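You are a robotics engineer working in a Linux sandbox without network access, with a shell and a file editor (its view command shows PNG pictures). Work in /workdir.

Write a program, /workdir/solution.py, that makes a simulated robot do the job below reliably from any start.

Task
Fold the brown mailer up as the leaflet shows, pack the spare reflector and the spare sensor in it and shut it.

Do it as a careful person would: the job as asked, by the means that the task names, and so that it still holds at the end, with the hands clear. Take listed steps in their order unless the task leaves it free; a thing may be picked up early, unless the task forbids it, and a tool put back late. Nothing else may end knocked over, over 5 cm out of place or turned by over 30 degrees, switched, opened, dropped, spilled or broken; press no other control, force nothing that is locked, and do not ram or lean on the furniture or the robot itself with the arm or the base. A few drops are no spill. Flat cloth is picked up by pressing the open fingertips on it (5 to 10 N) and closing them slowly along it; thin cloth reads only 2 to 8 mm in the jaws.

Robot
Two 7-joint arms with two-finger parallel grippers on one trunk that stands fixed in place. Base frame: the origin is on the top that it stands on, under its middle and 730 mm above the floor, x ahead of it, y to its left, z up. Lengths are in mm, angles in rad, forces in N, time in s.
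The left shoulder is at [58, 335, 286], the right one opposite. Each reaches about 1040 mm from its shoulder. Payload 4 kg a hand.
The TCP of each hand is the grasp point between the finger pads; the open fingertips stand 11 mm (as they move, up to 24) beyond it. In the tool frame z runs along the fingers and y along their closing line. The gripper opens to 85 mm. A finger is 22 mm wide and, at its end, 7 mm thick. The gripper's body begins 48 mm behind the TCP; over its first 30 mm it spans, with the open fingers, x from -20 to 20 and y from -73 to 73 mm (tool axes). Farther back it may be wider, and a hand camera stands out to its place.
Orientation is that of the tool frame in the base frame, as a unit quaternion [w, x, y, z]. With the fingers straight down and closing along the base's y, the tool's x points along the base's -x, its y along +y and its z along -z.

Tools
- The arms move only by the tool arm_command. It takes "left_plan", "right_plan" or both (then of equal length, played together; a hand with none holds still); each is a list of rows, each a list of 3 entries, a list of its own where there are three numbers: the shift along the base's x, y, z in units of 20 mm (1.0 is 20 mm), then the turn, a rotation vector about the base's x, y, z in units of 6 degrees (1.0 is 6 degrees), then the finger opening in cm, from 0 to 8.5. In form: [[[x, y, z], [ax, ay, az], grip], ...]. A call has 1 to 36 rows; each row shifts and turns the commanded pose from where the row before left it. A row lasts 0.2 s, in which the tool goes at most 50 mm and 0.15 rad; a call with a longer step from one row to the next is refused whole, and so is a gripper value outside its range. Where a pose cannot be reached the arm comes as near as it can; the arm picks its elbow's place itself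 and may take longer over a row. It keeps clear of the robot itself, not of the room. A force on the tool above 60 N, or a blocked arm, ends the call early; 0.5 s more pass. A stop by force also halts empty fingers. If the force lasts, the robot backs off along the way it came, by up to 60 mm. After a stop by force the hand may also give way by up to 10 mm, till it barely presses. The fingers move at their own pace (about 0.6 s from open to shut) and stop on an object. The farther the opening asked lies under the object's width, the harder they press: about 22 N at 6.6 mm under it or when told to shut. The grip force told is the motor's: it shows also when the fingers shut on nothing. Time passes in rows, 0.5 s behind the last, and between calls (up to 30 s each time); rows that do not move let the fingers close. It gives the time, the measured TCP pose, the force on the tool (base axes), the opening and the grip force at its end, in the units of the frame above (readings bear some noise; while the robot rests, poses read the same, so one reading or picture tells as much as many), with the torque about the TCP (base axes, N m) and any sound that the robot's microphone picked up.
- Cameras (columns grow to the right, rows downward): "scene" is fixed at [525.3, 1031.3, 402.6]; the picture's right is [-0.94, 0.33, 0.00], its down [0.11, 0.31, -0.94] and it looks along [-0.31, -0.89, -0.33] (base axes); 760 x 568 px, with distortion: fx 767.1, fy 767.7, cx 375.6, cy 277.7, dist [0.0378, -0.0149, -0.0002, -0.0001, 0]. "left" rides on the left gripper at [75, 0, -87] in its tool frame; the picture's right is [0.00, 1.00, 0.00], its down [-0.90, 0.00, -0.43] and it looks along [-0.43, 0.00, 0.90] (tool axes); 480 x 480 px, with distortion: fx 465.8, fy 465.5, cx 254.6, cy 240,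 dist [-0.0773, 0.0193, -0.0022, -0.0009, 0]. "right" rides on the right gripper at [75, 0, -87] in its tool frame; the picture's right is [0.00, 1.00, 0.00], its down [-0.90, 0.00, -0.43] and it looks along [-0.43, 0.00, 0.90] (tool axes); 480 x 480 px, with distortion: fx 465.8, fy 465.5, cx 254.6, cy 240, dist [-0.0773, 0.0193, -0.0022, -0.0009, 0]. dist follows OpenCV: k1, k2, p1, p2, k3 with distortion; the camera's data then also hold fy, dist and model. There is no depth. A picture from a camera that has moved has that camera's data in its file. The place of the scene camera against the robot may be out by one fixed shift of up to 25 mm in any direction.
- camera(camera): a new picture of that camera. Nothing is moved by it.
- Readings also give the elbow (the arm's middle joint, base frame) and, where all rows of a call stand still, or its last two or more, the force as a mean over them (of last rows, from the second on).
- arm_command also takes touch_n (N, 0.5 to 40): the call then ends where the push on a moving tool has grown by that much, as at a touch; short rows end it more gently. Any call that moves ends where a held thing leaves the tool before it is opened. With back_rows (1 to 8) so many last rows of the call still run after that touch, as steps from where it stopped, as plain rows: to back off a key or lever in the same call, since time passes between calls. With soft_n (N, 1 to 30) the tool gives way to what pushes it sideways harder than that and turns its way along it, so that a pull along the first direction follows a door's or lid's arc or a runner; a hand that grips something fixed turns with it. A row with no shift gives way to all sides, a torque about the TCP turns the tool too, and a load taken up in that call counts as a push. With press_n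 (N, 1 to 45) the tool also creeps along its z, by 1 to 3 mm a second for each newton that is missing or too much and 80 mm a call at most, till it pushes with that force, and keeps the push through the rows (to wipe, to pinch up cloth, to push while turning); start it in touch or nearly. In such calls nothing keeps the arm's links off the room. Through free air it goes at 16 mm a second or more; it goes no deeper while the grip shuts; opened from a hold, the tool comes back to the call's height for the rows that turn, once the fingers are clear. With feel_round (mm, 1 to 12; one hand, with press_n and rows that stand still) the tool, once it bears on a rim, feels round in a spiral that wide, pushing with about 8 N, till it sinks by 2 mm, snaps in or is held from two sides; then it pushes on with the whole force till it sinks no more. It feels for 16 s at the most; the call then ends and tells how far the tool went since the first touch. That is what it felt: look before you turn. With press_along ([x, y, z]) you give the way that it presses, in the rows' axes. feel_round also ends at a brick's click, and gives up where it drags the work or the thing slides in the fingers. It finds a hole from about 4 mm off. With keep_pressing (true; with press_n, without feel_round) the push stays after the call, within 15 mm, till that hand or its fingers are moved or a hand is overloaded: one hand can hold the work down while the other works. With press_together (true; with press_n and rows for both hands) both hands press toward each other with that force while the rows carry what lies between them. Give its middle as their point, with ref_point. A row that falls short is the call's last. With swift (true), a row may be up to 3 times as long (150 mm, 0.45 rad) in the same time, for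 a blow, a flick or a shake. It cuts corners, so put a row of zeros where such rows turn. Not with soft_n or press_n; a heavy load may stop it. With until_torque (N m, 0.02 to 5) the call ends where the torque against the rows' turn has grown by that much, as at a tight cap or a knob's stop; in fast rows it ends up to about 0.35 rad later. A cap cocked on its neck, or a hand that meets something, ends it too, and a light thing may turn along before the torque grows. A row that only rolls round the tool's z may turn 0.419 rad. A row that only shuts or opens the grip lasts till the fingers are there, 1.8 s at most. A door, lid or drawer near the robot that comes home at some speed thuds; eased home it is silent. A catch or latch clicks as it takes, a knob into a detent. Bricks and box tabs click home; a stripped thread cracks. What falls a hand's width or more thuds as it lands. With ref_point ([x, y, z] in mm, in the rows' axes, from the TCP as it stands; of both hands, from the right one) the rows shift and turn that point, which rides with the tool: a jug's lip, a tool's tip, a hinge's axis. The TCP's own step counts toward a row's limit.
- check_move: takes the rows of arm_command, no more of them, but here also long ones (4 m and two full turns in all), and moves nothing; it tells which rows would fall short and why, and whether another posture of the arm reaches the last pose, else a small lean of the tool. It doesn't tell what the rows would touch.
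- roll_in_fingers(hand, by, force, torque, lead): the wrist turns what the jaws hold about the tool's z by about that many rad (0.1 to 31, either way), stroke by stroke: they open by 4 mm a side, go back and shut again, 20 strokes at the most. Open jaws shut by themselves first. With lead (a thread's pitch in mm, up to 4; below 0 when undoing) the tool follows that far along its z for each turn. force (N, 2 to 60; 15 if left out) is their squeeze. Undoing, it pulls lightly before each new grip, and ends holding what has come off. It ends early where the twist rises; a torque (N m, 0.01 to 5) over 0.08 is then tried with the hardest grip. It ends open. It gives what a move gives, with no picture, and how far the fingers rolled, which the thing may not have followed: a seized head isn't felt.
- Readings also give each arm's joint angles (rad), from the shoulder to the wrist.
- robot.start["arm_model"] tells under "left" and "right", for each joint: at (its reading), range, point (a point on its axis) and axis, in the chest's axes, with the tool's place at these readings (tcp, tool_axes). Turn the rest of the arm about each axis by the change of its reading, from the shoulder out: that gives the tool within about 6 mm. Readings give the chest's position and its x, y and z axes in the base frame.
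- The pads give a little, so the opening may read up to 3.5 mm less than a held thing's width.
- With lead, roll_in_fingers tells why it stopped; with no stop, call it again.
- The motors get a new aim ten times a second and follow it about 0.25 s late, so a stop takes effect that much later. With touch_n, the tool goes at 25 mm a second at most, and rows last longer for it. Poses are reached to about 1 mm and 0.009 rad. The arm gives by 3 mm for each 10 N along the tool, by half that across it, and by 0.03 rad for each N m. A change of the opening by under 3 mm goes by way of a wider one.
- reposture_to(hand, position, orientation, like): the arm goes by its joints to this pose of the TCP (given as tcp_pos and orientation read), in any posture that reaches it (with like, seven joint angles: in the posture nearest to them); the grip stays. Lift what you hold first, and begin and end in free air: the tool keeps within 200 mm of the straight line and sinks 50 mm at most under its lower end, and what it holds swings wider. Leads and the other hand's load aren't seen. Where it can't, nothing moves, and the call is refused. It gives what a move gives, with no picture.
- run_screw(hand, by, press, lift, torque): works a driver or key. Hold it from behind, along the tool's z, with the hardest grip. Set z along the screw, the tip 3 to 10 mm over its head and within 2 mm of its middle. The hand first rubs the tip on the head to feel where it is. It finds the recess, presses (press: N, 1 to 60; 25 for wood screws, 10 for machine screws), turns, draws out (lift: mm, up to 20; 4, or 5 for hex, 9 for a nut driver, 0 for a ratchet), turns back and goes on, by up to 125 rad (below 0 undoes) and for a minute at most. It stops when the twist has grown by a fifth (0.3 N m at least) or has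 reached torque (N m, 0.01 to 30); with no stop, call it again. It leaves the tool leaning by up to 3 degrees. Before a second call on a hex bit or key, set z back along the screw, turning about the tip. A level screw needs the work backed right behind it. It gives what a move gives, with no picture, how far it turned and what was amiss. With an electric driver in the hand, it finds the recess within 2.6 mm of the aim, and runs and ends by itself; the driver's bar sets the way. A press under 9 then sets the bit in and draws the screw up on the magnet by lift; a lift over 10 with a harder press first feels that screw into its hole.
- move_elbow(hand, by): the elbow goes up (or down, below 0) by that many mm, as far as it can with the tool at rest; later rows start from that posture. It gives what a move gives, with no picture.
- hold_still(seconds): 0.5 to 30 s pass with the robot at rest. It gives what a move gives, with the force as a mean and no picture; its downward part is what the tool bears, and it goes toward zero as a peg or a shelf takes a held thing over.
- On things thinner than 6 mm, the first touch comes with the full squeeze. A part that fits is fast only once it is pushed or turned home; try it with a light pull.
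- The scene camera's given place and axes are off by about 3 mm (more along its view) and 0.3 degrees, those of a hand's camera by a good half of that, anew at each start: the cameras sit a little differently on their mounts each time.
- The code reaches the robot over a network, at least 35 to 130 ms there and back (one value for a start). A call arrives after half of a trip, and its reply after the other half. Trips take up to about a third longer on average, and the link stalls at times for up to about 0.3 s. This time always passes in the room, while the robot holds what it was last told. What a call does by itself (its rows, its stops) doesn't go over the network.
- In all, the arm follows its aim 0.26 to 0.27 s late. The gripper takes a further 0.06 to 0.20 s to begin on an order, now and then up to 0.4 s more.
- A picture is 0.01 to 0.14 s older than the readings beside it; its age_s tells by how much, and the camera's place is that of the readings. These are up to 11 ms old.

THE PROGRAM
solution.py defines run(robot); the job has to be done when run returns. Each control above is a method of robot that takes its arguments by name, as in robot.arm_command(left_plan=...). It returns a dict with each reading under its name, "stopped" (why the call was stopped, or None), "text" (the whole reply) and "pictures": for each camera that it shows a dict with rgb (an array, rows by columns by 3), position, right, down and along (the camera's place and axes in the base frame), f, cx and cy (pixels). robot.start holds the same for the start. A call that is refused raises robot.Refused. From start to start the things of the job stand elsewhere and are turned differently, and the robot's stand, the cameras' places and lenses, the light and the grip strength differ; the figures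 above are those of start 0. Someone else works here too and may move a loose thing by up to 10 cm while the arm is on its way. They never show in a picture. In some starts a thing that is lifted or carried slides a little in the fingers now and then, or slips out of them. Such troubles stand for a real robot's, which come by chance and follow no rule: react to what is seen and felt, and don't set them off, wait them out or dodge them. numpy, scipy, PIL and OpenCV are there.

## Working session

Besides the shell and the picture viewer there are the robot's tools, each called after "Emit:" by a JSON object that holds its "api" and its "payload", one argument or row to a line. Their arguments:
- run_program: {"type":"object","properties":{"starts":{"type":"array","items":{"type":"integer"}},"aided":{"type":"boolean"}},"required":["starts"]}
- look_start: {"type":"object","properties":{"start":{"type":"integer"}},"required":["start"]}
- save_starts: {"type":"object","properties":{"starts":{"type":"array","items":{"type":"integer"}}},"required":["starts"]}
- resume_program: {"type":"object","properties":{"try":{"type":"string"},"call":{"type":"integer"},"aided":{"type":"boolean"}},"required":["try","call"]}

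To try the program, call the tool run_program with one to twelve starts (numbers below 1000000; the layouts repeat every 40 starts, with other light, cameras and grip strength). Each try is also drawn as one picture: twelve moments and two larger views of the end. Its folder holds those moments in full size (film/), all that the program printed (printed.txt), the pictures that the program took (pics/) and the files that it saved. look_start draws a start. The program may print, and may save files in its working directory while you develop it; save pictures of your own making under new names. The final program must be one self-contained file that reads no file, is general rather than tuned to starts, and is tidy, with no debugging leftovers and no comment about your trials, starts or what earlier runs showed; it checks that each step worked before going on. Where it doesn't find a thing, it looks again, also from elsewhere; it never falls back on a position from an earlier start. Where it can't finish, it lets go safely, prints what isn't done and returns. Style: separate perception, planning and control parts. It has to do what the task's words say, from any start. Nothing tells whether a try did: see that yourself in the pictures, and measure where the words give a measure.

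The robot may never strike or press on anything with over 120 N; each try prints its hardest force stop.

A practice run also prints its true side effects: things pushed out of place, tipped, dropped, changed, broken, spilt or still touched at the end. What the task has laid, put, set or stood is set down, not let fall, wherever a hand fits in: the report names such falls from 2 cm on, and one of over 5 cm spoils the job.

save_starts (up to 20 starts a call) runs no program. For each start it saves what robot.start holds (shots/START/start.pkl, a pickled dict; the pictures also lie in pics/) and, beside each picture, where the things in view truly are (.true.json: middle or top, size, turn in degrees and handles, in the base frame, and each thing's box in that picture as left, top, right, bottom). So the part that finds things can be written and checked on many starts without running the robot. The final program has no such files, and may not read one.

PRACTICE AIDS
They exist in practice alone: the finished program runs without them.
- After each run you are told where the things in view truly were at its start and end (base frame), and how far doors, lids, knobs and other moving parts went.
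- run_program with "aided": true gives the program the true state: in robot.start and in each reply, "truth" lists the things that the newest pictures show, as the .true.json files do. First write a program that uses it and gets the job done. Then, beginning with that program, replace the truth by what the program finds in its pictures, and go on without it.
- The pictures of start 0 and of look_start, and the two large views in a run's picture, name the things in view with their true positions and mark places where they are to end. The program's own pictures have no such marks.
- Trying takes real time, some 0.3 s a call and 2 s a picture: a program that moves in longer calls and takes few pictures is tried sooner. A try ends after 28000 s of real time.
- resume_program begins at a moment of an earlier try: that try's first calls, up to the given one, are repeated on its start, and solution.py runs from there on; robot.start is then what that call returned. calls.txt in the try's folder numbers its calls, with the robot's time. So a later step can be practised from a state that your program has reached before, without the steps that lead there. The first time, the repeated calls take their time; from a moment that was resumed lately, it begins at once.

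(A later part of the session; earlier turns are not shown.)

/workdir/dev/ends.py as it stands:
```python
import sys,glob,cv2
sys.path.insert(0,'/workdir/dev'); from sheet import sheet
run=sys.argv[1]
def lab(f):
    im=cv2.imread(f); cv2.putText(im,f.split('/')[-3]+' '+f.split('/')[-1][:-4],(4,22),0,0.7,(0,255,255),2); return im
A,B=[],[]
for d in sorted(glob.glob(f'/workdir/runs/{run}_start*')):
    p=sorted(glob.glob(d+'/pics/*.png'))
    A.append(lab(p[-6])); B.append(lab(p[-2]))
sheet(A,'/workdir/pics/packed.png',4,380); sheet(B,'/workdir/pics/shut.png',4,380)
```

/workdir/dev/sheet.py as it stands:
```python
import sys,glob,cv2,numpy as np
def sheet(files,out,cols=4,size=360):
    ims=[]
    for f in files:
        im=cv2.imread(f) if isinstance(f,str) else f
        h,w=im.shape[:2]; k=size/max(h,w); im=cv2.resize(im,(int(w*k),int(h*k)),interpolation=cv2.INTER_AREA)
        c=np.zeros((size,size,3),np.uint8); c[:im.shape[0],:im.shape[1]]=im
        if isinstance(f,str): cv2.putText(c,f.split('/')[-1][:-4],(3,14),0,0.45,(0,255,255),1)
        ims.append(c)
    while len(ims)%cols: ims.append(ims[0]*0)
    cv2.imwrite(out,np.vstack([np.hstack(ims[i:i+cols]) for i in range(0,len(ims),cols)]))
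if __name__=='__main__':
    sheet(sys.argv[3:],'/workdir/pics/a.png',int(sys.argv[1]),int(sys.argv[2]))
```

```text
truly, at the end (base frame, mm): brown mailer middle [284.0, 0.0, 2.0], turned 91.0 degrees; brown mailer right wall top middle [283.0, 105.0, 64.0], turned to 92.1 degrees (shut 90.0, open 0.0); brown mailer left wall top middle [285.0, -105.0, 64.0], turned to 92.2 degrees (shut 90.0, open 0.0); brown mailer left front ear middle [324.0, -105.0, 33.0], turned to 89.6 degrees (shut 90.0, open 0.0); brown mailer right front ear middle [321.0, 106.0, 33.0], turned to 89.6 degrees (shut 90.0, open 0.0); brown mailer left outer wall middle [285.0, -108.0, 33.0], turned to 89.5 degrees (shut 90.0, open 0.0); brown mailer right outer wall middle [283.0, 109.0, 33.0], turned to 89.5 degrees (shut 90.0, open 0.0); brown mailer right lid wing middle [279.0, 97.0, 39.0], turned to 89.0 degrees (shut 90.0, open 0.0); brown mailer left lid wing middle [281.0, -97.0, 39.0], turned to 89.0 degrees (shut 90.0, open 0.0); brown mailer right inner wall middle [283.0, 102.0, 33.0], turned to 87.2 degrees (shut 90.0, open 0.0); brown mailer left inner wall middle [285.0, -101.0, 33.0], turned to 87.1 degrees (shut 90.0, open 0.0); brown mailer lid middle [279.0, 0.0, 62.0], turned to 94.9 degrees (shut 90.0, open 0.0); brown mailer front wall middle [352.0, 1.0, 33.0], turned to 86.7 degrees (shut 90.0, open 0.0); brown mailer tuck flap middle [346.0, 1.0, 32.0], turned to 84.2 degrees (shut 90.0, open 0.0); brown mailer back wall middle [216.0, -1.0, 33.0], turned to 87.1 degrees (shut 90.0, open 0.0)
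truly, parts that move: brown mailer left front ear turns from 90 (shut) to 0 (open) degrees: -0 at the start, -78.8 to 166.8 on the way, 89.6 at the end; brown mailer front wall turns from 90 (shut) to 0 (open) degrees: 0 at the start, 0 to 161.8 on the way, 86.7 at the end; brown mailer right inner wall turns from 90 (shut) to 0 (open) degrees: 0 at the start, 0 to 109.4 on the way, 87.2 at the end; brown mailer right front ear turns from 90 (shut) to 0 (open) degrees: -0 at the start, -78.8 to 172 on the way, 89.6 at the end; brown mailer left outer wall turns from 90 (shut) to 0 (open) degrees: 0 at the start, -0.1 to 90.4 on the way, 89.5 at the end; brown mailer left wall top turns from 90 (shut) to 0 (open) degrees: 0 at the start, 0 to 94 on the way, 92.2 at the end; brown mailer left inner wall turns from 90 (shut) to 0 (open) degrees: 0 at the start, 0 to 102.1 on the way, 87.1 at the end; brown mailer left back ear turns from 90 (shut) to 0 (open) degrees: 0 at the start, 0 to 172 on the way, 89.6 at the end
pack: the fingers missed the sensor
Done: the mailer is folded, packed and shut.

start 408: the program ran to its end; ended at 646 s after 272 calls; force stops 0; side effects: none; picture: runs/091_start408/film.png
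truly, at the start (base frame, mm): brown mailer middle [229.0, -67.0, 2.0], turned 81.0 degrees; spare reflector middle [305.0, 293.0, 9.0], turned 6.0 degrees; brown mailer inside top [225.0, -67.0, 3.0], turned 81.0 degrees; spare sensor middle [151.0, -409.0, 11.0], turned -141.0 degrees; brown mailer left front ear middle [303.0, -216.0, 2.0], turned to -0.0 degrees (shut 90.0, open 0.0); brown mailer left inner wall middle [196.0, -274.0, 2.0], turned to 0.0 degrees (shut 90.0, open 0.0); brown mailer left wall top middle [202.0, -240.0, 2.0], turned to 0.0 degrees (shut 90.0, open 0.0); brown mailer right front ear middle [346.0, 51.0, 2.0], turned to -0.0 degrees (shut 90.0, open 0.0); brown mailer left outer wall middle [207.0, -206.0, 2.0], turned to 0.0 degrees (shut 90.0, open 0.0); brown mailer front wall middle [326.0, -83.0, 2.0], turned to 0.0 degrees (shut 90.0, open 0.0); brown mailer right outer wall middle [251.0, 71.0, 2.0], turned to 0.0 degrees (shut 90.0, open 0.0); brown mailer right wall top middle [256.0, 105.0, 2.0], turned to 0.0 degrees (shut 90.0, open 0.0)
truly, at the end (base frame, mm): brown mailer middle [279.0, 0.0, 2.0], turned 90.0 degrees; brown mailer left wall top middle [279.0, -105.0, 64.0], turned to 91.6 degrees (shut 90.0, open 0.0); brown mailer right wall top middle [280.0, 106.0, 64.0], turned to 92.2 degrees (shut 90.0, open 0.0); brown mailer right front ear middle [318.0, 106.0, 34.0], turned to 89.5 degrees (shut 90.0, open 0.0); brown mailer left front ear middle [318.0, -105.0, 34.0], turned to 89.5 degrees (shut 90.0, open 0.0); brown mailer left outer wall middle [279.0, -108.0, 33.0], turned to 89.5 degrees (shut 90.0, open 0.0); brown mailer right outer wall middle [280.0, 109.0, 33.0], turned to 89.5 degrees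 (shut 90.0, open 0.0); brown mailer right lid wing middle [275.0, 98.0, 39.0], turned to 89.0 degrees (shut 90.0, open 0.0); brown mailer left lid wing middle [275.0, -97.0, 39.0], turned to 89.0 degrees (shut 90.0, open 0.0); brown mailer left inner wall middle [279.0, -101.0, 33.0], turned to 87.8 degrees (shut 90.0, open 0.0); brown mailer right inner wall middle [280.0, 102.0, 33.0], turned to 87.1 degrees (shut 90.0, open 0.0); brown mailer lid middle [274.0, 0.0, 62.0], turned to 95.5 degrees (shut 90.0, open 0.0); brown mailer front wall middle [348.0, 0.0, 33.0], turned to 86.2 degrees (shut 90.0, open 0.0); brown mailer tuck flap middle [341.0, 0.0, 32.0], turned to 83.5 degrees (shut 90.0, open 0.0); brown mailer back wall middle [211.0, 0.0, 33.0], turned to 86.5 degrees (shut 90.0, open 0.0)
truly, parts that move: brown mailer left front ear turns from 90 (shut) to 0 (open) degrees: -0 at the start, -78.8 to 166.3 on the way, 89.5 at the end; brown mailer left inner wall turns from 90 (shut) to 0 (open) degrees: 0 at the start, 0 to 109.4 on the way, 87.8 at the end; brown mailer left wall top turns from 90 (shut) to 0 (open) degrees: 0 at the start, 0 to 94 on the way, 91.6 at the end; brown mailer right front ear turns from 90 (shut) to 0 (open) degrees: -0 at the start, -78.8 to 170.2 on the way, 89.5 at the end; brown mailer left outer wall turns from 90 (shut) to 0 (open) degrees: 0 at the start, -0.1 to 90.4 on the way, 89.5 at the end; brown mailer front wall turns from 90 (shut) to 0 (open) degrees: 0 at the start, 0 to 161.7 on the way, 86.2 at the end; brown mailer right outer wall turns from 90 (shut) to 0 (open) degrees: 0 at the start, -0.1 to 90.4 on the way, 89.5 at the end; brown mailer right wall top turns from 90 (shut) to 0 (open) degrees: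 0 at the start, 0 to 96.6 on the way, 92.2 at the end
Done: the mailer is folded, packed and shut.

start 410: the program ran to its end; ended at 696 s after 283 calls; force stops 0; side effects: none; picture: runs/091_start410/film.png
truly, at the start (base frame, mm): brown mailer middle [227.0, -67.0, 2.0], turned 85.0 degrees; spare reflector middle [82.0, 166.0, 9.0], turned 148.0 degrees; brown mailer inside top [223.0, -67.0, 3.0], turned 85.0 degrees; dustpan middle [370.0, -900.0, 399.0], turned -90.0 degrees; brown mailer front wall middle [324.0, -76.0, 2.0], turned to 0.0 degrees (shut 90.0, open 0.0); brown mailer right front ear middle [335.0, 58.0, 2.0], turned to -0.0 degrees (shut 90.0, open 0.0); lid middle [230.0, -810.0, 22.0], turned -90.0 degrees; brown mailer left front ear middle [311.0, -210.0, 2.0], turned to -0.0 degrees (shut 90.0, open 0.0); brown mailer right outer wall middle [239.0, 72.0, 2.0], turned to 0.0 degrees (shut 90.0, open 0.0)
truly, at the end (base frame, mm): brown mailer middle [279.0, -2.0, 2.0], turned 89.0 degrees; brown mailer right wall top middle [282.0, 103.0, 64.0], turned to 91.8 degrees (shut 90.0, open 0.0); brown mailer left wall top middle [277.0, -107.0, 65.0], turned to 90.6 degrees (shut 90.0, open 0.0); brown mailer right front ear middle [321.0, 102.0, 34.0], turned to 89.5 degrees (shut 90.0, open 0.0); brown mailer left front ear middle [316.0, -108.0, 34.0], turned to 89.5 degrees (shut 90.0, open 0.0); brown mailer right outer wall middle [282.0, 107.0, 33.0], turned to 89.5 degrees (shut 90.0, open 0.0); brown mailer left outer wall middle [276.0, -110.0, 33.0], turned to 89.5 degrees (shut 90.0, open 0.0); brown mailer right lid wing middle [278.0, 96.0, 39.0], turned to 89.0 degrees (shut 90.0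, open 0.0); brown mailer left lid wing middle [273.0, -99.0, 39.0], turned to 89.0 degrees (shut 90.0, open 0.0); brown mailer right inner wall middle [282.0, 100.0, 33.0], turned to 87.6 degrees (shut 90.0, open 0.0); brown mailer left inner wall middle [277.0, -103.0, 33.0], turned to 88.7 degrees (shut 90.0, open 0.0); brown mailer lid middle [274.0, -2.0, 62.0], turned to 95.1 degrees (shut 90.0, open 0.0); brown mailer front wall middle [348.0, -4.0, 33.0], turned to 85.2 degrees (shut 90.0, open 0.0); brown mailer tuck flap middle [341.0, -3.0, 32.0], turned to 83.9 degrees (shut 90.0, open 0.0); brown mailer back wall middle [211.0, 0.0, 33.0], turned to 86.9 degrees (shut 90.0, open 0.0)
truly, parts that move: brown mailer front wall turns from 90 (shut) to 0 (open) degrees: 0 at the start, 0 to 161.8 on the way, 85.2 at the end; brown mailer right front ear turns from 90 (shut) to 0 (open) degrees: -0 at the start, -78.8 to 166.9 on the way, 89.5 at the end; brown mailer left front ear turns from 90 (shut) to 0 (open) degrees: -0 at the start, -78.8 to 168.6 on the way, 89.5 at the end; brown mailer right outer wall turns from 90 (shut) to 0 (open) degrees: 0 at the start, -0.1 to 90.4 on the way, 89.5 at the end; brown mailer left wall top turns from 90 (shut) to 0 (open) degrees: 0 at the start, 0 to 93 on the way, 90.6 at the end; brown mailer left outer wall turns from 90 (shut) to 0 (open) degrees: 0 at the start, -0.1 to 90.4 on the way, 89.5 at the end; brown mailer left inner wall turns from 90 (shut) to 0 (open) degrees: 0 at the start, 0 to 110 on the way, 88.7 at the end; brown mailer back wall turns from 90 (shut) to 0 (open) degrees: -0 at the start, -0 to 86.9 on the way, 86.9 at the end
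pack: the sensor slipped out of the fingers
Done: the mailer is folded, packed and shut.

start 411: the program ran to its end; ended at 638 s after 264 calls; force stops 0; side effects: none; picture: runs/091_start411/film.png
truly, at the start (base frame, mm): brown mailer middle [219.0, -35.0, 2.0], turned 91.0 degrees; spare reflector middle [278.0, 355.0, 9.0], turned 46.0 degrees; brown mailer inside top [215.0, -35.0, 3.0], turned 91.0 degrees; spare sensor middle [183.0, -407.0, 11.0], turned 97.0 degrees; brown mailer right front ear middle [315.0, 100.0, 2.0], turned to -0.0 degrees (shut 90.0, open 0.0); brown mailer right wall top middle [218.0, 139.0, 2.0], turned to 0.0 degrees (shut 90.0, open 0.0); brown mailer right inner wall middle [217.0, 174.0, 2.0], turned to 0.0 degrees (shut 90.0, open 0.0); brown mailer right outer wall middle [218.0, 105.0, 2.0], turned to 0.0 degrees (shut 90.0, open 0.0); brown mailer front wall middle [317.0, -34.0, 2.0], turned to 0.0 degrees (shut 90.0, open 0.0); brown mailer left front ear middle [317.0, -169.0, 2.0], turned to -0.0 degrees (shut 90.0, open 0.0); brown mailer left inner wall middle [221.0, -245.0, 2.0], turned to 0.0 degrees (shut 90.0, open 0.0); brown mailer left wall top middle [221.0, -210.0, 2.0], turned to 0.0 degrees (shut 90.0, open 0.0); brown mailer left outer wall middle [220.0, -175.0, 2.0], turned to 0.0 degrees (shut 90.0, open 0.0); brown mailer right back ear middle [121.0, 99.0, 2.0], turned to 0.0 degrees (shut 90.0, open 0.0)
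truly, at the end (base frame, mm): brown mailer middle [284.0, 2.0, 2.0], turned 89.0 degrees; brown mailer left wall top middle [282.0, -104.0, 65.0], turned to 89.9 degrees (shut 90.0, open 0.0); brown mailer right wall top middle [286.0, 107.0, 65.0], turned to 91.0 degrees (shut 90.0, open 0.0); brown mailer left front ear middle [321.0, -104.0, 34.0], turned to 89.5 degrees (shut 90.0, open 0.0); brown mailer right front ear middle [325.0, 106.0, 34.0], turned to 89.5 degrees (shut 90.0, open 0.0); brown mailer left outer wall middle [282.0, -107.0, 33.0], turned to 89.5 degrees (shut 90.0, open 0.0); brown mailer left lid wing middle [277.0, -96.0, 38.0], turned to 89.0 degrees (shut 90.0, open 0.0); brown mailer right outer wall middle [286.0, 110.0, 33.0], turned to 89.5 degrees (shut 90.0, open 0.0); brown mailer left inner wall middle [282.0, -100.0, 34.0], turned to 89.5 degrees (shut 90.0, open 0.0); brown mailer right lid wing middle [280.0, 99.0, 38.0], turned to 89.0 degrees (shut 90.0, open 0.0); brown mailer right inner wall middle [286.0, 103.0, 33.0], turned to 88.4 degrees (shut 90.0, open 0.0); brown mailer lid middle [278.0, 2.0, 62.0], turned to 96.4 degrees (shut 90.0, open 0.0); brown mailer front wall middle [353.0, 0.0, 33.0], turned to 84.9 degrees (shut 90.0, open 0.0); brown mailer tuck flap middle [345.0, 0.0, 32.0], turned to 82.5 degrees (shut 90.0, open 0.0); brown mailer back wall middle [215.0, 3.0, 33.0], turned to 85.6 degrees (shut 90.0, open 0.0)
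truly, parts that move: brown mailer right front ear turns from 90 (shut) to 0 (open) degrees: -0 at the start, -78.9 to 164.4 on the way, 89.5 at the end; brown mailer right wall top turns from 90 (shut) to 0 (open) degrees: 0 at the start, 0 to 93 on the way, 91 at the end; brown mailer right inner wall turns from 90 (shut) to 0 (open) degrees: 0 at the start, 0 to 110.2 on the way, 88.4 at the end; brown mailer right outer wall turns from 90 (shut) to 0 (open) degrees: 0 at the start, -0.1 to 90.4 on the way, 89.5 at the end; brown mailer front wall turns from 90 (shut) to 0 (open) degrees: 0 at the start, 0 to 161.6 on the way, 84.9 at the end; brown mailer left front ear turns from 90 (shut) to 0 (open) degrees: -0 at the start, -78.9 to 166.1 on the way, 89.5 at the end; brown mailer left inner wall turns from 90 (shut) to 0 (open) degrees: 0 at the start, 0 to 109.8 on the way, 89.5 at the end; brown mailer left wall top turns from 90 (shut) to 0 (open) degrees: 0 at the start, 0 to 92.7 on the way, 89.9 at the end
Done: the mailer is folded, packed and shut.

start 413: the program ran to its end; ended at 641 s after 265 calls; force stops 0; side effects: none; picture: runs/091_start413/film.png
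truly, at the start (base frame, mm): brown mailer middle [170.0, 22.0, 2.0], turned 84.0 degrees; spare reflector middle [248.0, 326.0, 9.0], turned -58.0 degrees; brown mailer inside top [166.0, 23.0, 3.0], turned 84.0 degrees; spare sensor middle [292.0, -332.0, 11.0], turned 169.0 degrees; brown mailer right front ear middle [279.0, 147.0, 2.0], turned to -0.0 degrees (shut 90.0, open 0.0); brown mailer right inner wall middle [190.0, 230.0, 2.0], turned to 0.0 degrees (shut 90.0, open 0.0); brown mailer right wall top middle [187.0, 196.0, 2.0], turned to 0.0 degrees (shut 90.0, open 0.0); brown mailer right outer wall middle [183.0, 162.0, 2.0], turned to 0.0 degrees (shut 90.0, open 0.0); brown mailer front wall middle [267.0, 13.0, 2.0], turned to 0.0 degrees (shut 90.0, open 0.0); brown mailer left front ear middle [253.0, -121.0, 2.0], turned to -0.0 degrees (shut 90.0, open 0.0); brown mailer left outer wall middle [156.0, -117.0, 2.0], turned to 0.0 degrees (shut 90.0, open 0.0); brown mailer right back ear middle [87.0, 166.0, 2.0], turned to 0.0 degrees (shut 90.0, open 0.0); brown mailer left wall top middle [152.0, -152.0, 2.0], turned to 0.0 degrees (shut 90.0, open 0.0); brown mailer left inner wall middle [149.0, -186.0, 2.0], turned to 0.0 degrees (shut 90.0, open 0.0)
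truly, at the end (base frame, mm): brown mailer middle [286.0, -1.0, 2.0], turned 91.0 degrees; brown mailer left wall top middle [288.0, -106.0, 64.0], turned to 91.1 degrees (shut 90.0, open 0.0); brown mailer right wall top middle [284.0, 104.0, 64.0], turned to 91.7 degrees (shut 90.0, open 0.0); brown mailer left front ear middle [327.0, -106.0, 34.0], turned to 89.6 degrees (shut 90.0, open 0.0); brown mailer right front ear middle [322.0, 105.0, 34.0], turned to 89.6 degrees (shut 90.0, open 0.0); brown mailer left outer wall middle [288.0, -110.0, 33.0], turned to 89.5 degrees (shut 90.0, open 0.0); brown mailer right outer wall middle [284.0, 107.0, 33.0], turned to 89.5 degrees (shut 90.0, open 0.0); brown mailer left lid wing middle [284.0, -99.0, 39.0], turned to 89.0 degrees (shut 90.0, open 0.0); brown mailer right lid wing middle [280.0, 96.0, 39.0], turned to 89.0 degrees (shut 90.0, open 0.0); brown mailer left inner wall middle [288.0, -103.0, 33.0], turned to 88.2 degrees (shut 90.0, open 0.0); brown mailer right inner wall middle [284.0, 100.0, 33.0], turned to 87.7 degrees (shut 90.0, open 0.0); brown mailer lid middle [281.0, -1.0, 62.0], turned to 94.8 degrees (shut 90.0, open 0.0); brown mailer front wall middle [354.0, 0.0, 33.0], turned to 86.5 degrees (shut 90.0, open 0.0); brown mailer tuck flap middle [348.0, 0.0, 32.0], turned to 84.3 degrees (shut 90.0, open 0.0); brown mailer back wall middle [218.0, -3.0, 33.0], turned to 87.3 degrees (shut 90.0, open 0.0)
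truly, parts that move: brown mailer right front ear turns from 90 (shut) to 0 (open) degrees: -0 at the start, -78.8 to 171.4 on the way, 89.6 at the end; brown mailer right inner wall turns from 90 (shut) to 0 (open) degrees: 0 at the start, 0 to 109.4 on the way, 87.7 at the end; brown mailer right wall top turns from 90 (shut) to 0 (open) degrees: 0 at the start, 0 to 98.4 on the way, 91.7 at the end; brown mailer right outer wall turns from 90 (shut) to 0 (open) degrees: 0 at the start, -0.1 to 90.4 on the way, 89.5 at the end; brown mailer front wall turns from 90 (shut) to 0 (open) degrees: 0 at the start, 0 to 161.8 on the way, 86.5 at the end; brown mailer left front ear turns from 90 (shut) to 0 (open) degrees: -0 at the start, -78.8 to 167.2 on the way, 89.6 at the end; brown mailer left outer wall turns from 90 (shut) to 0 (open) degrees: 0 at the start, -0.1 to 90.4 on the way, 89.5 at the end; brown mailer right back ear turns from 90 (shut) to 0 (open) degrees: 0 at the start, 0 to 172 on the way, 89.6 at the end
Done: the mailer is folded, packed and shut.

start 414: the program ran to its end; ended at 654 s after 259 calls; force stops 0; side effects: none; picture: runs/091_start414/film.png
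truly, at the start (base frame, mm): brown mailer middle [279.0, 33.0, 2.0], turned 102.0 degrees; spare reflector middle [207.0, 354.0, 9.0], turned 82.0 degrees; brown mailer inside top [275.0, 32.0, 3.0], turned 102.0 degrees; spare sensor middle [159.0, -261.0, 11.0], turned 146.0 degrees; brown mailer left front ear middle [401.0, -79.0, 2.0], turned to -0.0 degrees (shut 90.0, open 0.0); brown mailer right front ear middle [346.0, 185.0, 2.0], turned to -0.0 degrees (shut 90.0, open 0.0); brown mailer front wall middle [375.0, 53.0, 2.0], turned to 0.0 degrees (shut 90.0, open 0.0); brown mailer left wall top middle [315.0, -138.0, 2.0], turned to 0.0 degrees (shut 90.0, open 0.0); brown mailer left inner wall middle [321.0, -172.0, 2.0], turned to 0.0 degrees (shut 90.0, open 0.0); brown mailer right wall top middle [244.0, 204.0, 2.0], turned to 0.0 degrees (shut 90.0, open 0.0); brown mailer left outer wall middle [307.0, -104.0, 2.0], turned to 0.0 degrees (shut 90.0, open 0.0); brown mailer right inner wall middle [237.0, 238.0, 2.0], turned to 0.0 degrees (shut 90.0, open 0.0); brown mailer right outer wall middle [251.0, 170.0, 2.0], turned to 0.0 degrees (shut 90.0, open 0.0); brown mailer right back ear middle [157.0, 146.0, 2.0], turned to 0.0 degrees (shut 90.0, open 0.0); brown mailer left back ear middle [212.0, -118.0, 2.0], turned to 0.0 degrees (shut 90.0, open 0.0); brown mailer back wall middle [183.0, 13.0, 2.0], turned to -0.0 degrees (shut 90.0, open 0.0)
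truly, at the end (base frame, mm): brown mailer middle [281.0, 4.0, 2.0], turned 89.0 degrees; brown mailer right wall top middle [283.0, 109.0, 64.0], turned to 92.5 degrees (shut 90.0, open 0.0); brown mailer left wall top middle [279.0, -102.0, 64.0], turned to 91.5 degrees (shut 90.0, open 0.0); brown mailer right front ear middle [322.0, 108.0, 34.0], turned to 89.6 degrees (shut 90.0, open 0.0); brown mailer left front ear middle [318.0, -102.0, 34.0], turned to 89.6 degrees (shut 90.0, open 0.0); brown mailer right outer wall middle [284.0, 112.0, 33.0], turned to 89.5 degrees (shut 90.0, open 0.0); brown mailer right lid wing middle [279.0, 101.0, 39.0], turned to 89.0 degrees (shut 90.0, open 0.0); brown mailer right inner wall middle [283.0, 105.0, 33.0], turned to 86.8 degrees (shut 90.0, open 0.0); brown mailer left outer wall middle [279.0, -105.0, 33.0], turned to 89.5 degrees (shut 90.0, open 0.0); brown mailer left lid wing middle [275.0, -94.0, 39.0], turned to 89.0 degrees (shut 90.0, open 0.0); brown mailer left inner wall middle [279.0, -98.0, 33.0], turned to 87.9 degrees (shut 90.0, open 0.0); brown mailer lid middle [276.0, 4.0, 62.0], turned to 95.4 degrees (shut 90.0, open 0.0); brown mailer front wall middle [350.0, 2.0, 33.0], turned to 86.6 degrees (shut 90.0, open 0.0); brown mailer tuck flap middle [343.0, 2.0, 32.0], turned to 83.6 degrees (shut 90.0, open 0.0); brown mailer back wall middle [213.0, 5.0, 33.0], turned to 86.6 degrees (shut 90.0, open 0.0)
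truly, parts that move: brown mailer left front ear turns from 90 (shut) to 0 (open) degrees: -0 at the start, -78.8 to 167.1 on the way, 89.6 at the end; brown mailer right front ear turns from 90 (shut) to 0 (open) degrees: -0 at the start, -78.8 to 170.8 on the way, 89.6 at the end; brown mailer front wall turns from 90 (shut) to 0 (open) degrees: 0 at the start, 0 to 161.7 on the way, 86.6 at the end; brown mailer left wall top turns from 90 (shut) to 0 (open) degrees: 0 at the start, 0 to 94.3 on the way, 91.5 at the end; brown mailer left inner wall turns from 90 (shut) to 0 (open) degrees: 0 at the start, 0 to 110.4 on the way, 87.9 at the end; brown mailer right wall top turns from 90 (shut) to 0 (open) degrees: 0 at the start, 0 to 97.2 on the way, 92.5 at the end; brown mailer left outer wall turns from 90 (shut) to 0 (open) degrees: 0 at the start, -0.1 to 90.4 on the way, 89.5 at the end; brown mailer right inner wall turns from 90 (shut) to 0 (open) degrees: 0 at the start, 0 to 101.3 on the way, 86.8 at the end
Done: the mailer is folded, packed and shut.

start 415: the program ran to its end; ended at 666 s after 268 calls; force stops 0; side effects: none; picture: runs/091_start415/film.png
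truly, at the start (base frame, mm): brown mailer middle [315.0, 7.0, 2.0], turned 88.0 degrees; spare reflector middle [196.0, 401.0, 9.0], turned 70.0 degrees; spare sensor middle [166.0, -242.0, 11.0], turned 0.0 degrees; brown mailer left front ear middle [406.0, -131.0, 2.0], turned to -0.0 degrees (shut 90.0, open 0.0); brown mailer right front ear middle [416.0, 139.0, 2.0], turned to -0.0 degrees (shut 90.0, open 0.0); brown mailer front wall middle [412.0, 4.0, 2.0], turned to 0.0 degrees (shut 90.0, open 0.0); brown mailer right inner wall middle [322.0, 216.0, 2.0], turned to 0.0 degrees (shut 90.0, open 0.0); brown mailer left wall top middle [308.0, -167.0, 2.0], turned to 0.0 degrees (shut 90.0, open 0.0); brown mailer left outer wall middle [310.0, -132.0, 2.0], turned to 0.0 degrees (shut 90.0, open 0.0); brown mailer left inner wall middle [307.0, -202.0, 2.0], turned to 0.0 degrees (shut 90.0, open 0.0); brown mailer right wall top middle [321.0, 182.0, 2.0], turned to 0.0 degrees (shut 90.0, open 0.0); brown mailer right outer wall middle [320.0, 147.0, 2.0], turned to 0.0 degrees (shut 90.0, open 0.0); brown mailer left back ear middle [213.0, -124.0, 2.0], turned to 0.0 degrees (shut 90.0, open 0.0); brown mailer back wall middle [216.0, 11.0, 2.0], turned to -0.0 degrees (shut 90.0, open 0.0)
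truly, at the end (base frame, mm): brown mailer middle [285.0, 1.0, 2.0], turned 90.0 degrees; brown mailer left wall top middle [285.0, -104.0, 64.0], turned to 91.2 degrees (shut 90.0, open 0.0); brown mailer right wall top middle [284.0, 106.0, 64.0], turned to 92.5 degrees (shut 90.0, open 0.0); brown mailer right front ear middle [322.0, 106.0, 33.0], turned to 89.6 degrees (shut 90.0, open 0.0); brown mailer left front ear middle [323.0, -104.0, 33.0], turned to 89.6 degrees (shut 90.0, open 0.0); brown mailer left outer wall middle [285.0, -108.0, 33.0], turned to 89.5 degrees (shut 90.0, open 0.0); brown mailer right outer wall middle [284.0, 109.0, 33.0], turned to 89.5 degrees (shut 90.0, open 0.0); brown mailer left lid wing middle [281.0, -97.0, 39.0], turned to 89.0 degrees (shut 90.0, open 0.0); brown mailer right lid wing middle [280.0, 98.0, 39.0], turned to 89.0 degrees (shut 90.0, open 0.0); brown mailer left inner wall middle [285.0, -101.0, 33.0], turned to 88.1 degrees (shut 90.0, open 0.0); brown mailer right inner wall middle [284.0, 102.0, 33.0], turned to 86.9 degrees (shut 90.0, open 0.0); brown mailer lid middle [280.0, 1.0, 62.0], turned to 95.1 degrees (shut 90.0, open 0.0); brown mailer front wall middle [353.0, 1.0, 33.0], turned to 86.9 degrees (shut 90.0, open 0.0); brown mailer tuck flap middle [346.0, 1.0, 32.0], turned to 84.0 degrees (shut 90.0, open 0.0); brown mailer back wall middle [216.0, 0.0, 33.0], turned to 86.9 degrees (shut 90.0, open 0.0)
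truly, parts that move: brown mailer left front ear turns from 90 (shut) to 0 (open) degrees: -0 at the start, -78.8 to 166.6 on the way, 89.6 at the end; brown mailer right front ear turns from 90 (shut) to 0 (open) degrees: -0 at the start, -78.8 to 171.2 on the way, 89.6 at the end; brown mailer front wall turns from 90 (shut) to 0 (open) degrees: 0 at the start, 0 to 161.8 on the way, 86.9 at the end; brown mailer right inner wall turns from 90 (shut) to 0 (open) degrees: 0 at the start, 0 to 101.2 on the way, 86.9 at the end; brown mailer left wall top turns from 90 (shut) to 0 (open) degrees: 0 at the start, 0 to 94.4 on the way, 91.2 at the end; brown mailer left outer wall turns from 90 (shut) to 0 (open) degrees: 0 at the start, -0.1 to 90.4 on the way, 89.5 at the end; brown mailer left inner wall turns from 90 (shut) to 0 (open) degrees: 0 at the start, 0 to 110.4 on the way, 88.1 at the end; brown mailer right wall top turns from 90 (shut) to 0 (open) degrees: 0 at the start, 0 to 97 on the way, 92.5 at the end
Done: the mailer is folded, packed and shut.
```

```bash
cd /workdir; sed -i "s#^sheet(A,.*#sheet([x for p in zip(A,B) for x in p],'/workdir/pics/ends.png',6,255)#" dev/ends.py; python3 dev/ends.py 091; python3 dev/sheet.py 6 250 $(ls runs/091_start407/pics/*.png | tail -12 | head -6) $(ls runs/091_start410/pics/*.png | tail -12 | head -6)
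```

```text
(no output)
```

View /workdir/pics/ends.png

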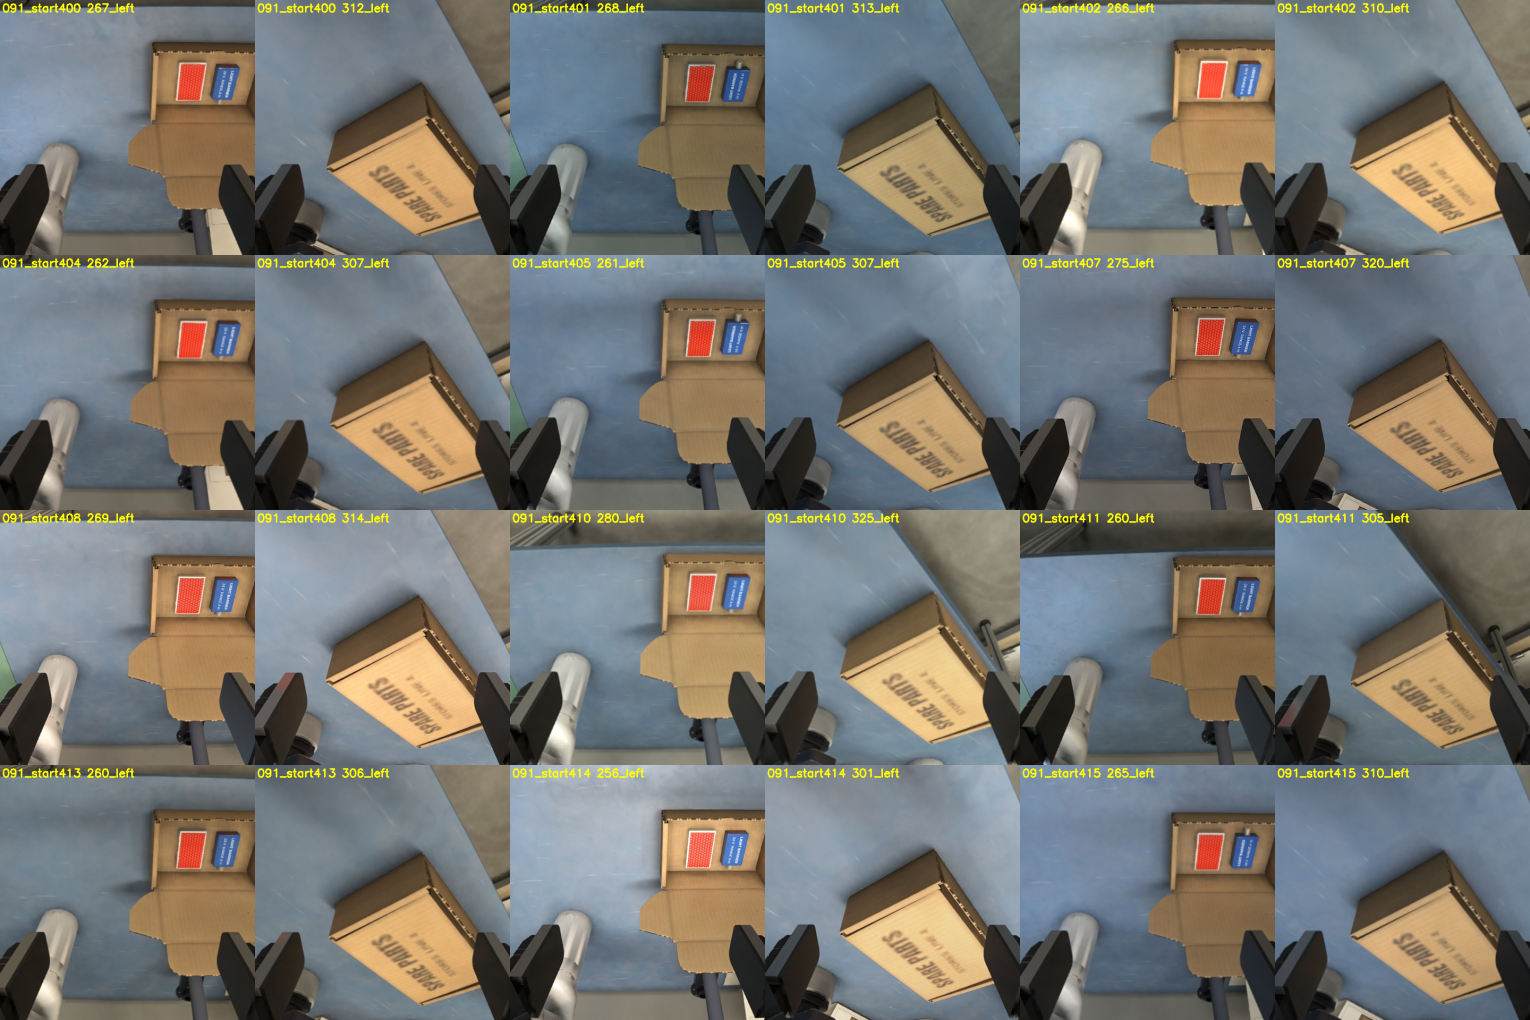

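View /workdir/pics/a.png

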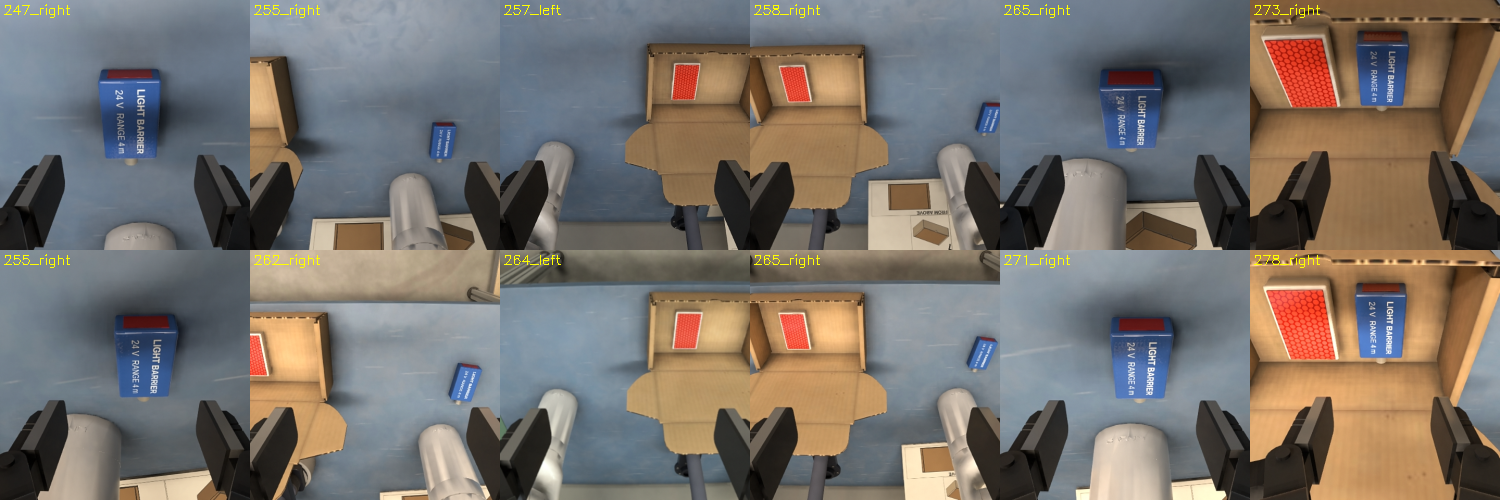

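Emit:
{"api": "run_program", "payload": {
  "starts": [416,418,419,421,422,424,426,428,429,430,432,433],
  "aided": false
}}

```text
start 416: the program ran to its end; ended at 649 s after 266 calls; force stops 0; side effects: none; picture: runs/092_start416/film.png
truly, at the start (base frame, mm): brown mailer middle [250.0, -128.0, 2.0], turned 81.0 degrees; spare reflector middle [148.0, 209.0, 9.0], turned -46.0 degrees; brown mailer inside top [246.0, -127.0, 3.0], turned 81.0 degrees; spare sensor middle [297.0, -477.0, 11.0], turned -171.0 degrees; brown mailer right front ear middle [367.0, -10.0, 2.0], turned to -0.0 degrees (shut 90.0, open 0.0); brown mailer front wall middle [347.0, -144.0, 2.0], turned to 0.0 degrees (shut 90.0, open 0.0); brown mailer right outer wall middle [273.0, 10.0, 2.0], turned to 0.0 degrees (shut 90.0, open 0.0); brown mailer left front ear middle [324.0, -277.0, 2.0], turned to -0.0 degrees (shut 90.0, open 0.0); brown mailer right wall top middle [278.0, 45.0, 2.0], turned to 0.0 degrees (shut 90.0, open 0.0); brown mailer left inner wall middle [217.0, -335.0, 2.0], turned to 0.0 degrees (shut 90.0, open 0.0); brown mailer right inner wall middle [284.0, 78.0, 2.0], turned to 0.0 degrees (shut 90.0, open 0.0); brown mailer left wall top middle [222.0, -301.0, 2.0], turned to 0.0 degrees (shut 90.0, open 0.0); brown mailer back wall middle [153.0, -112.0, 2.0], turned to -0.0 degrees (shut 90.0, open 0.0); brown mailer left outer wall middle [228.0, -266.0, 2.0], turned to 0.0 degrees (shut 90.0, open 0.0); brown mailer left back ear middle [133.0, -246.0, 2.0], turned to 0.0 degrees (shut 90.0, open 0.0)
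truly, at the end (base frame, mm): brown mailer middle [280.0, 5.0, 2.0], turned 90.0 degrees; brown mailer right wall top middle [280.0, 111.0, 64.0], turned to 92.2 degrees (shut 90.0, open 0.0); brown mailer left wall top middle [281.0, -100.0, 64.0], turned to 91.4 degrees (shut 90.0, open 0.0); brown mailer right front ear middle [318.0, 111.0, 34.0], turned to 89.6 degrees (shut 90.0, open 0.0); brown mailer left front ear middle [319.0, -100.0, 34.0], turned to 89.6 degrees (shut 90.0, open 0.0); brown mailer right outer wall middle [280.0, 114.0, 33.0], turned to 89.5 degrees (shut 90.0, open 0.0); brown mailer right lid wing middle [275.0, 103.0, 38.0], turned to 89.0 degrees (shut 90.0, open 0.0); brown mailer right inner wall middle [280.0, 107.0, 33.0], turned to 87.2 degrees (shut 90.0, open 0.0); brown mailer left outer wall middle [281.0, -103.0, 33.0], turned to 89.5 degrees (shut 90.0, open 0.0); brown mailer left lid wing middle [276.0, -92.0, 38.0], turned to 89.0 degrees (shut 90.0, open 0.0); brown mailer left inner wall middle [281.0, -96.0, 33.0], turned to 87.9 degrees (shut 90.0, open 0.0); brown mailer lid middle [274.0, 5.0, 62.0], turned to 95.8 degrees (shut 90.0, open 0.0); brown mailer front wall middle [349.0, 6.0, 33.0], turned to 86.5 degrees (shut 90.0, open 0.0); brown mailer tuck flap middle [341.0, 6.0, 32.0], turned to 83.2 degrees (shut 90.0, open 0.0); brown mailer back wall middle [212.0, 5.0, 33.0], turned to 86.2 degrees (shut 90.0, open 0.0)
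truly, parts that move: brown mailer right front ear turns from 90 (shut) to 0 (open) degrees: -0 at the start, -78.9 to 170.9 on the way, 89.6 at the end; brown mailer front wall turns from 90 (shut) to 0 (open) degrees: 0 at the start, 0 to 161.7 on the way, 86.5 at the end; brown mailer right outer wall turns from 90 (shut) to 0 (open) degrees: 0 at the start, -0.1 to 90.4 on the way, 89.5 at the end; brown mailer left front ear turns from 90 (shut) to 0 (open) degrees: -0 at the start, -78.9 to 167.3 on the way, 89.6 at the end; brown mailer right wall top turns from 90 (shut) to 0 (open) degrees: 0 at the start, 0 to 95.6 on the way, 92.2 at the end; brown mailer left inner wall turns from 90 (shut) to 0 (open) degrees: 0 at the start, 0 to 110.2 on the way, 87.9 at the end; brown mailer right inner wall turns from 90 (shut) to 0 (open) degrees: 0 at the start, 0 to 110.2 on the way, 87.2 at the end; brown mailer left wall top turns from 90 (shut) to 0 (open) degrees: 0 at the start, 0 to 93.9 on the way, 91.4 at the end
Done: the mailer is folded, packed and shut.

start 418: the program ran to its end; ended at 664 s after 261 calls; force stops 0; side effects: none; picture: runs/092_start418/film.png
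truly, at the start (base frame, mm): brown mailer middle [211.0, -67.0, 2.0], turned 115.0 degrees; spare reflector middle [198.0, 237.0, 9.0], turned 70.0 degrees; brown mailer inside top [207.0, -69.0, 3.0], turned 115.0 degrees; spare sensor middle [209.0, -383.0, 11.0], turned 16.0 degrees; brown mailer left front ear middle [355.0, -148.0, 2.0], turned to -0.0 degrees (shut 90.0, open 0.0); brown mailer front wall middle [299.0, -26.0, 2.0], turned to 0.0 degrees (shut 90.0, open 0.0); brown mailer left inner wall middle [299.0, -257.0, 2.0], turned to 0.0 degrees (shut 90.0, open 0.0); brown mailer right front ear middle [241.0, 96.0, 2.0], turned to -0.0 degrees (shut 90.0, open 0.0); brown mailer left outer wall middle [270.0, -194.0, 2.0], turned to 0.0 degrees (shut 90.0, open 0.0); brown mailer left wall top middle [285.0, -226.0, 2.0], turned to 0.0 degrees (shut 90.0, open 0.0)
truly, at the end (base frame, mm): brown mailer middle [280.0, 1.0, 2.0], turned 90.0 degrees; brown mailer right wall top middle [280.0, 106.0, 64.0], turned to 92.0 degrees (shut 90.0, open 0.0); brown mailer left wall top middle [281.0, -104.0, 64.0], turned to 91.2 degrees (shut 90.0, open 0.0); brown mailer right front ear middle [318.0, 106.0, 34.0], turned to 89.6 degrees (shut 90.0, open 0.0); brown mailer left front ear middle [319.0, -104.0, 34.0], turned to 89.5 degrees (shut 90.0, open 0.0); brown mailer right outer wall middle [280.0, 110.0, 33.0], turned to 89.5 degrees (shut 90.0, open 0.0); brown mailer right lid wing middle [274.0, 99.0, 38.0], turned to 89.0 degrees (shut 90.0, open 0.0); brown mailer right inner wall middle [280.0, 103.0, 33.0], turned to 87.4 degrees (shut 90.0, open 0.0); brown mailer left outer wall middle [281.0, -107.0, 33.0], turned to 89.5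 degrees (shut 90.0, open 0.0); brown mailer left lid wing middle [275.0, -96.0, 38.0], turned to 89.0 degrees (shut 90.0, open 0.0); brown mailer left inner wall middle [281.0, -100.0, 33.0], turned to 88.1 degrees (shut 90.0, open 0.0); brown mailer lid middle [273.0, 1.0, 62.0], turned to 96.7 degrees (shut 90.0, open 0.0); brown mailer front wall middle [349.0, 2.0, 33.0], turned to 86.4 degrees (shut 90.0, open 0.0); brown mailer tuck flap middle [341.0, 1.0, 32.0], turned to 82.2 degrees (shut 90.0, open 0.0); brown mailer back wall middle [211.0, 1.0, 33.0], turned to 85.3 degrees (shut 90.0, open 0.0)
truly, parts that move: brown mailer left front ear turns from 90 (shut) to 0 (open) degrees: -0 at the start, -78.9 to 167.2 on the way, 89.5 at the end; brown mailer front wall turns from 90 (shut) to 0 (open) degrees: 0 at the start, 0 to 161.7 on the way, 86.4 at the end; brown mailer left inner wall turns from 90 (shut) to 0 (open) degrees: 0 at the start, 0 to 110.3 on the way, 88.1 at the end; brown mailer right front ear turns from 90 (shut) to 0 (open) degrees: -0 at the start, -78.9 to 171 on the way, 89.6 at the end; brown mailer left outer wall turns from 90 (shut) to 0 (open) degrees: 0 at the start, -0.1 to 90.4 on the way, 89.5 at the end; brown mailer left wall top turns from 90 (shut) to 0 (open) degrees: 0 at the start, 0 to 94.1 on the way, 91.2 at the end; brown mailer left back ear turns from 90 (shut) to 0 (open) degrees: 0 at the start, 0 to 172 on the way, 89.5 at the end; brown mailer right inner wall turns from 90 (shut) to 0 (open) degrees: 0 at the start, 0 to 109.6 on the way, 87.4 at the end
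Done: the mailer is folded, packed and shut.

start 419: the program ran to its end; ended at 666 s after 268 calls; force stops 0; side effects: none; picture: runs/092_start419/film.png
truly, at the start (base frame, mm): brown mailer middle [209.0, -44.0, 2.0], turned 65.0 degrees; spare reflector middle [186.0, 266.0, 9.0], turned -73.0 degrees; brown mailer inside top [206.0, -42.0, 3.0], turned 65.0 degrees; spare sensor middle [289.0, -433.0, 11.0], turned -125.0 degrees; brown mailer right front ear middle [354.0, 37.0, 2.0], turned to -0.0 degrees (shut 90.0, open 0.0); brown mailer right inner wall middle [298.0, 146.0, 2.0], turned to 0.0 degrees (shut 90.0, open 0.0); brown mailer right wall top middle [283.0, 114.0, 2.0], turned to 0.0 degrees (shut 90.0, open 0.0); brown mailer right outer wall middle [269.0, 83.0, 2.0], turned to 0.0 degrees (shut 90.0, open 0.0); brown mailer front wall middle [298.0, -85.0, 2.0], turned to 0.0 degrees (shut 90.0, open 0.0)
truly, at the end (base frame, mm): brown mailer middle [279.0, -2.0, 2.0], turned 90.0 degrees; brown mailer right wall top middle [279.0, 103.0, 64.0], turned to 92.2 degrees (shut 90.0, open 0.0); brown mailer left wall top middle [280.0, -108.0, 64.0], turned to 91.1 degrees (shut 90.0, open 0.0); brown mailer right front ear middle [318.0, 103.0, 33.0], turned to 89.6 degrees (shut 90.0, open 0.0); brown mailer left front ear middle [318.0, -108.0, 33.0], turned to 89.6 degrees (shut 90.0, open 0.0); brown mailer right outer wall middle [279.0, 106.0, 33.0], turned to 89.5 degrees (shut 90.0, open 0.0); brown mailer left outer wall middle [280.0, -111.0, 33.0], turned to 89.5 degrees (shut 90.0, open 0.0); brown mailer right lid wing middle [275.0, 95.0, 39.0], turned to 89.0 degrees (shut 90.0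, open 0.0); brown mailer left lid wing middle [275.0, -100.0, 39.0], turned to 89.0 degrees (shut 90.0, open 0.0); brown mailer right inner wall middle [279.0, 99.0, 33.0], turned to 87.1 degrees (shut 90.0, open 0.0); brown mailer left inner wall middle [280.0, -104.0, 33.0], turned to 88.3 degrees (shut 90.0, open 0.0); brown mailer lid middle [275.0, -2.0, 62.0], turned to 95.1 degrees (shut 90.0, open 0.0); brown mailer front wall middle [348.0, -2.0, 33.0], turned to 86.8 degrees (shut 90.0, open 0.0); brown mailer tuck flap middle [341.0, -2.0, 32.0], turned to 83.9 degrees (shut 90.0, open 0.0); brown mailer back wall middle [211.0, -2.0, 33.0], turned to 86.9 degrees (shut 90.0, open 0.0)
truly, parts that move: brown mailer right front ear turns from 90 (shut) to 0 (open) degrees: -0 at the start, -78.8 to 171.1 on the way, 89.6 at the end; brown mailer right inner wall turns from 90 (shut) to 0 (open) degrees: 0 at the start, 0 to 109.8 on the way, 87.1 at the end; brown mailer right wall top turns from 90 (shut) to 0 (open) degrees: 0 at the start, 0 to 98.3 on the way, 92.2 at the end; brown mailer right outer wall turns from 90 (shut) to 0 (open) degrees: 0 at the start, -0.1 to 90.4 on the way, 89.5 at the end; brown mailer front wall turns from 90 (shut) to 0 (open) degrees: 0 at the start, 0 to 161.9 on the way, 86.8 at the end; brown mailer left front ear turns from 90 (shut) to 0 (open) degrees: -0 at the start, -78.8 to 167 on the way, 89.6 at the end; brown mailer left outer wall turns from 90 (shut) to 0 (open) degrees: 0 at the start, -0.1 to 90.4 on the way, 89.5 at the end; brown mailer left wall top turns from 90 (shut) to 0 (open) degrees: 0 at the start, 0 to 94.1 on the way, 91.1 at the end
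Done: the mailer is folded, packed and shut.

start 421: the program ran to its end; ended at 652 s after 265 calls; force stops 0; side effects: none; picture: runs/092_start421/film.png
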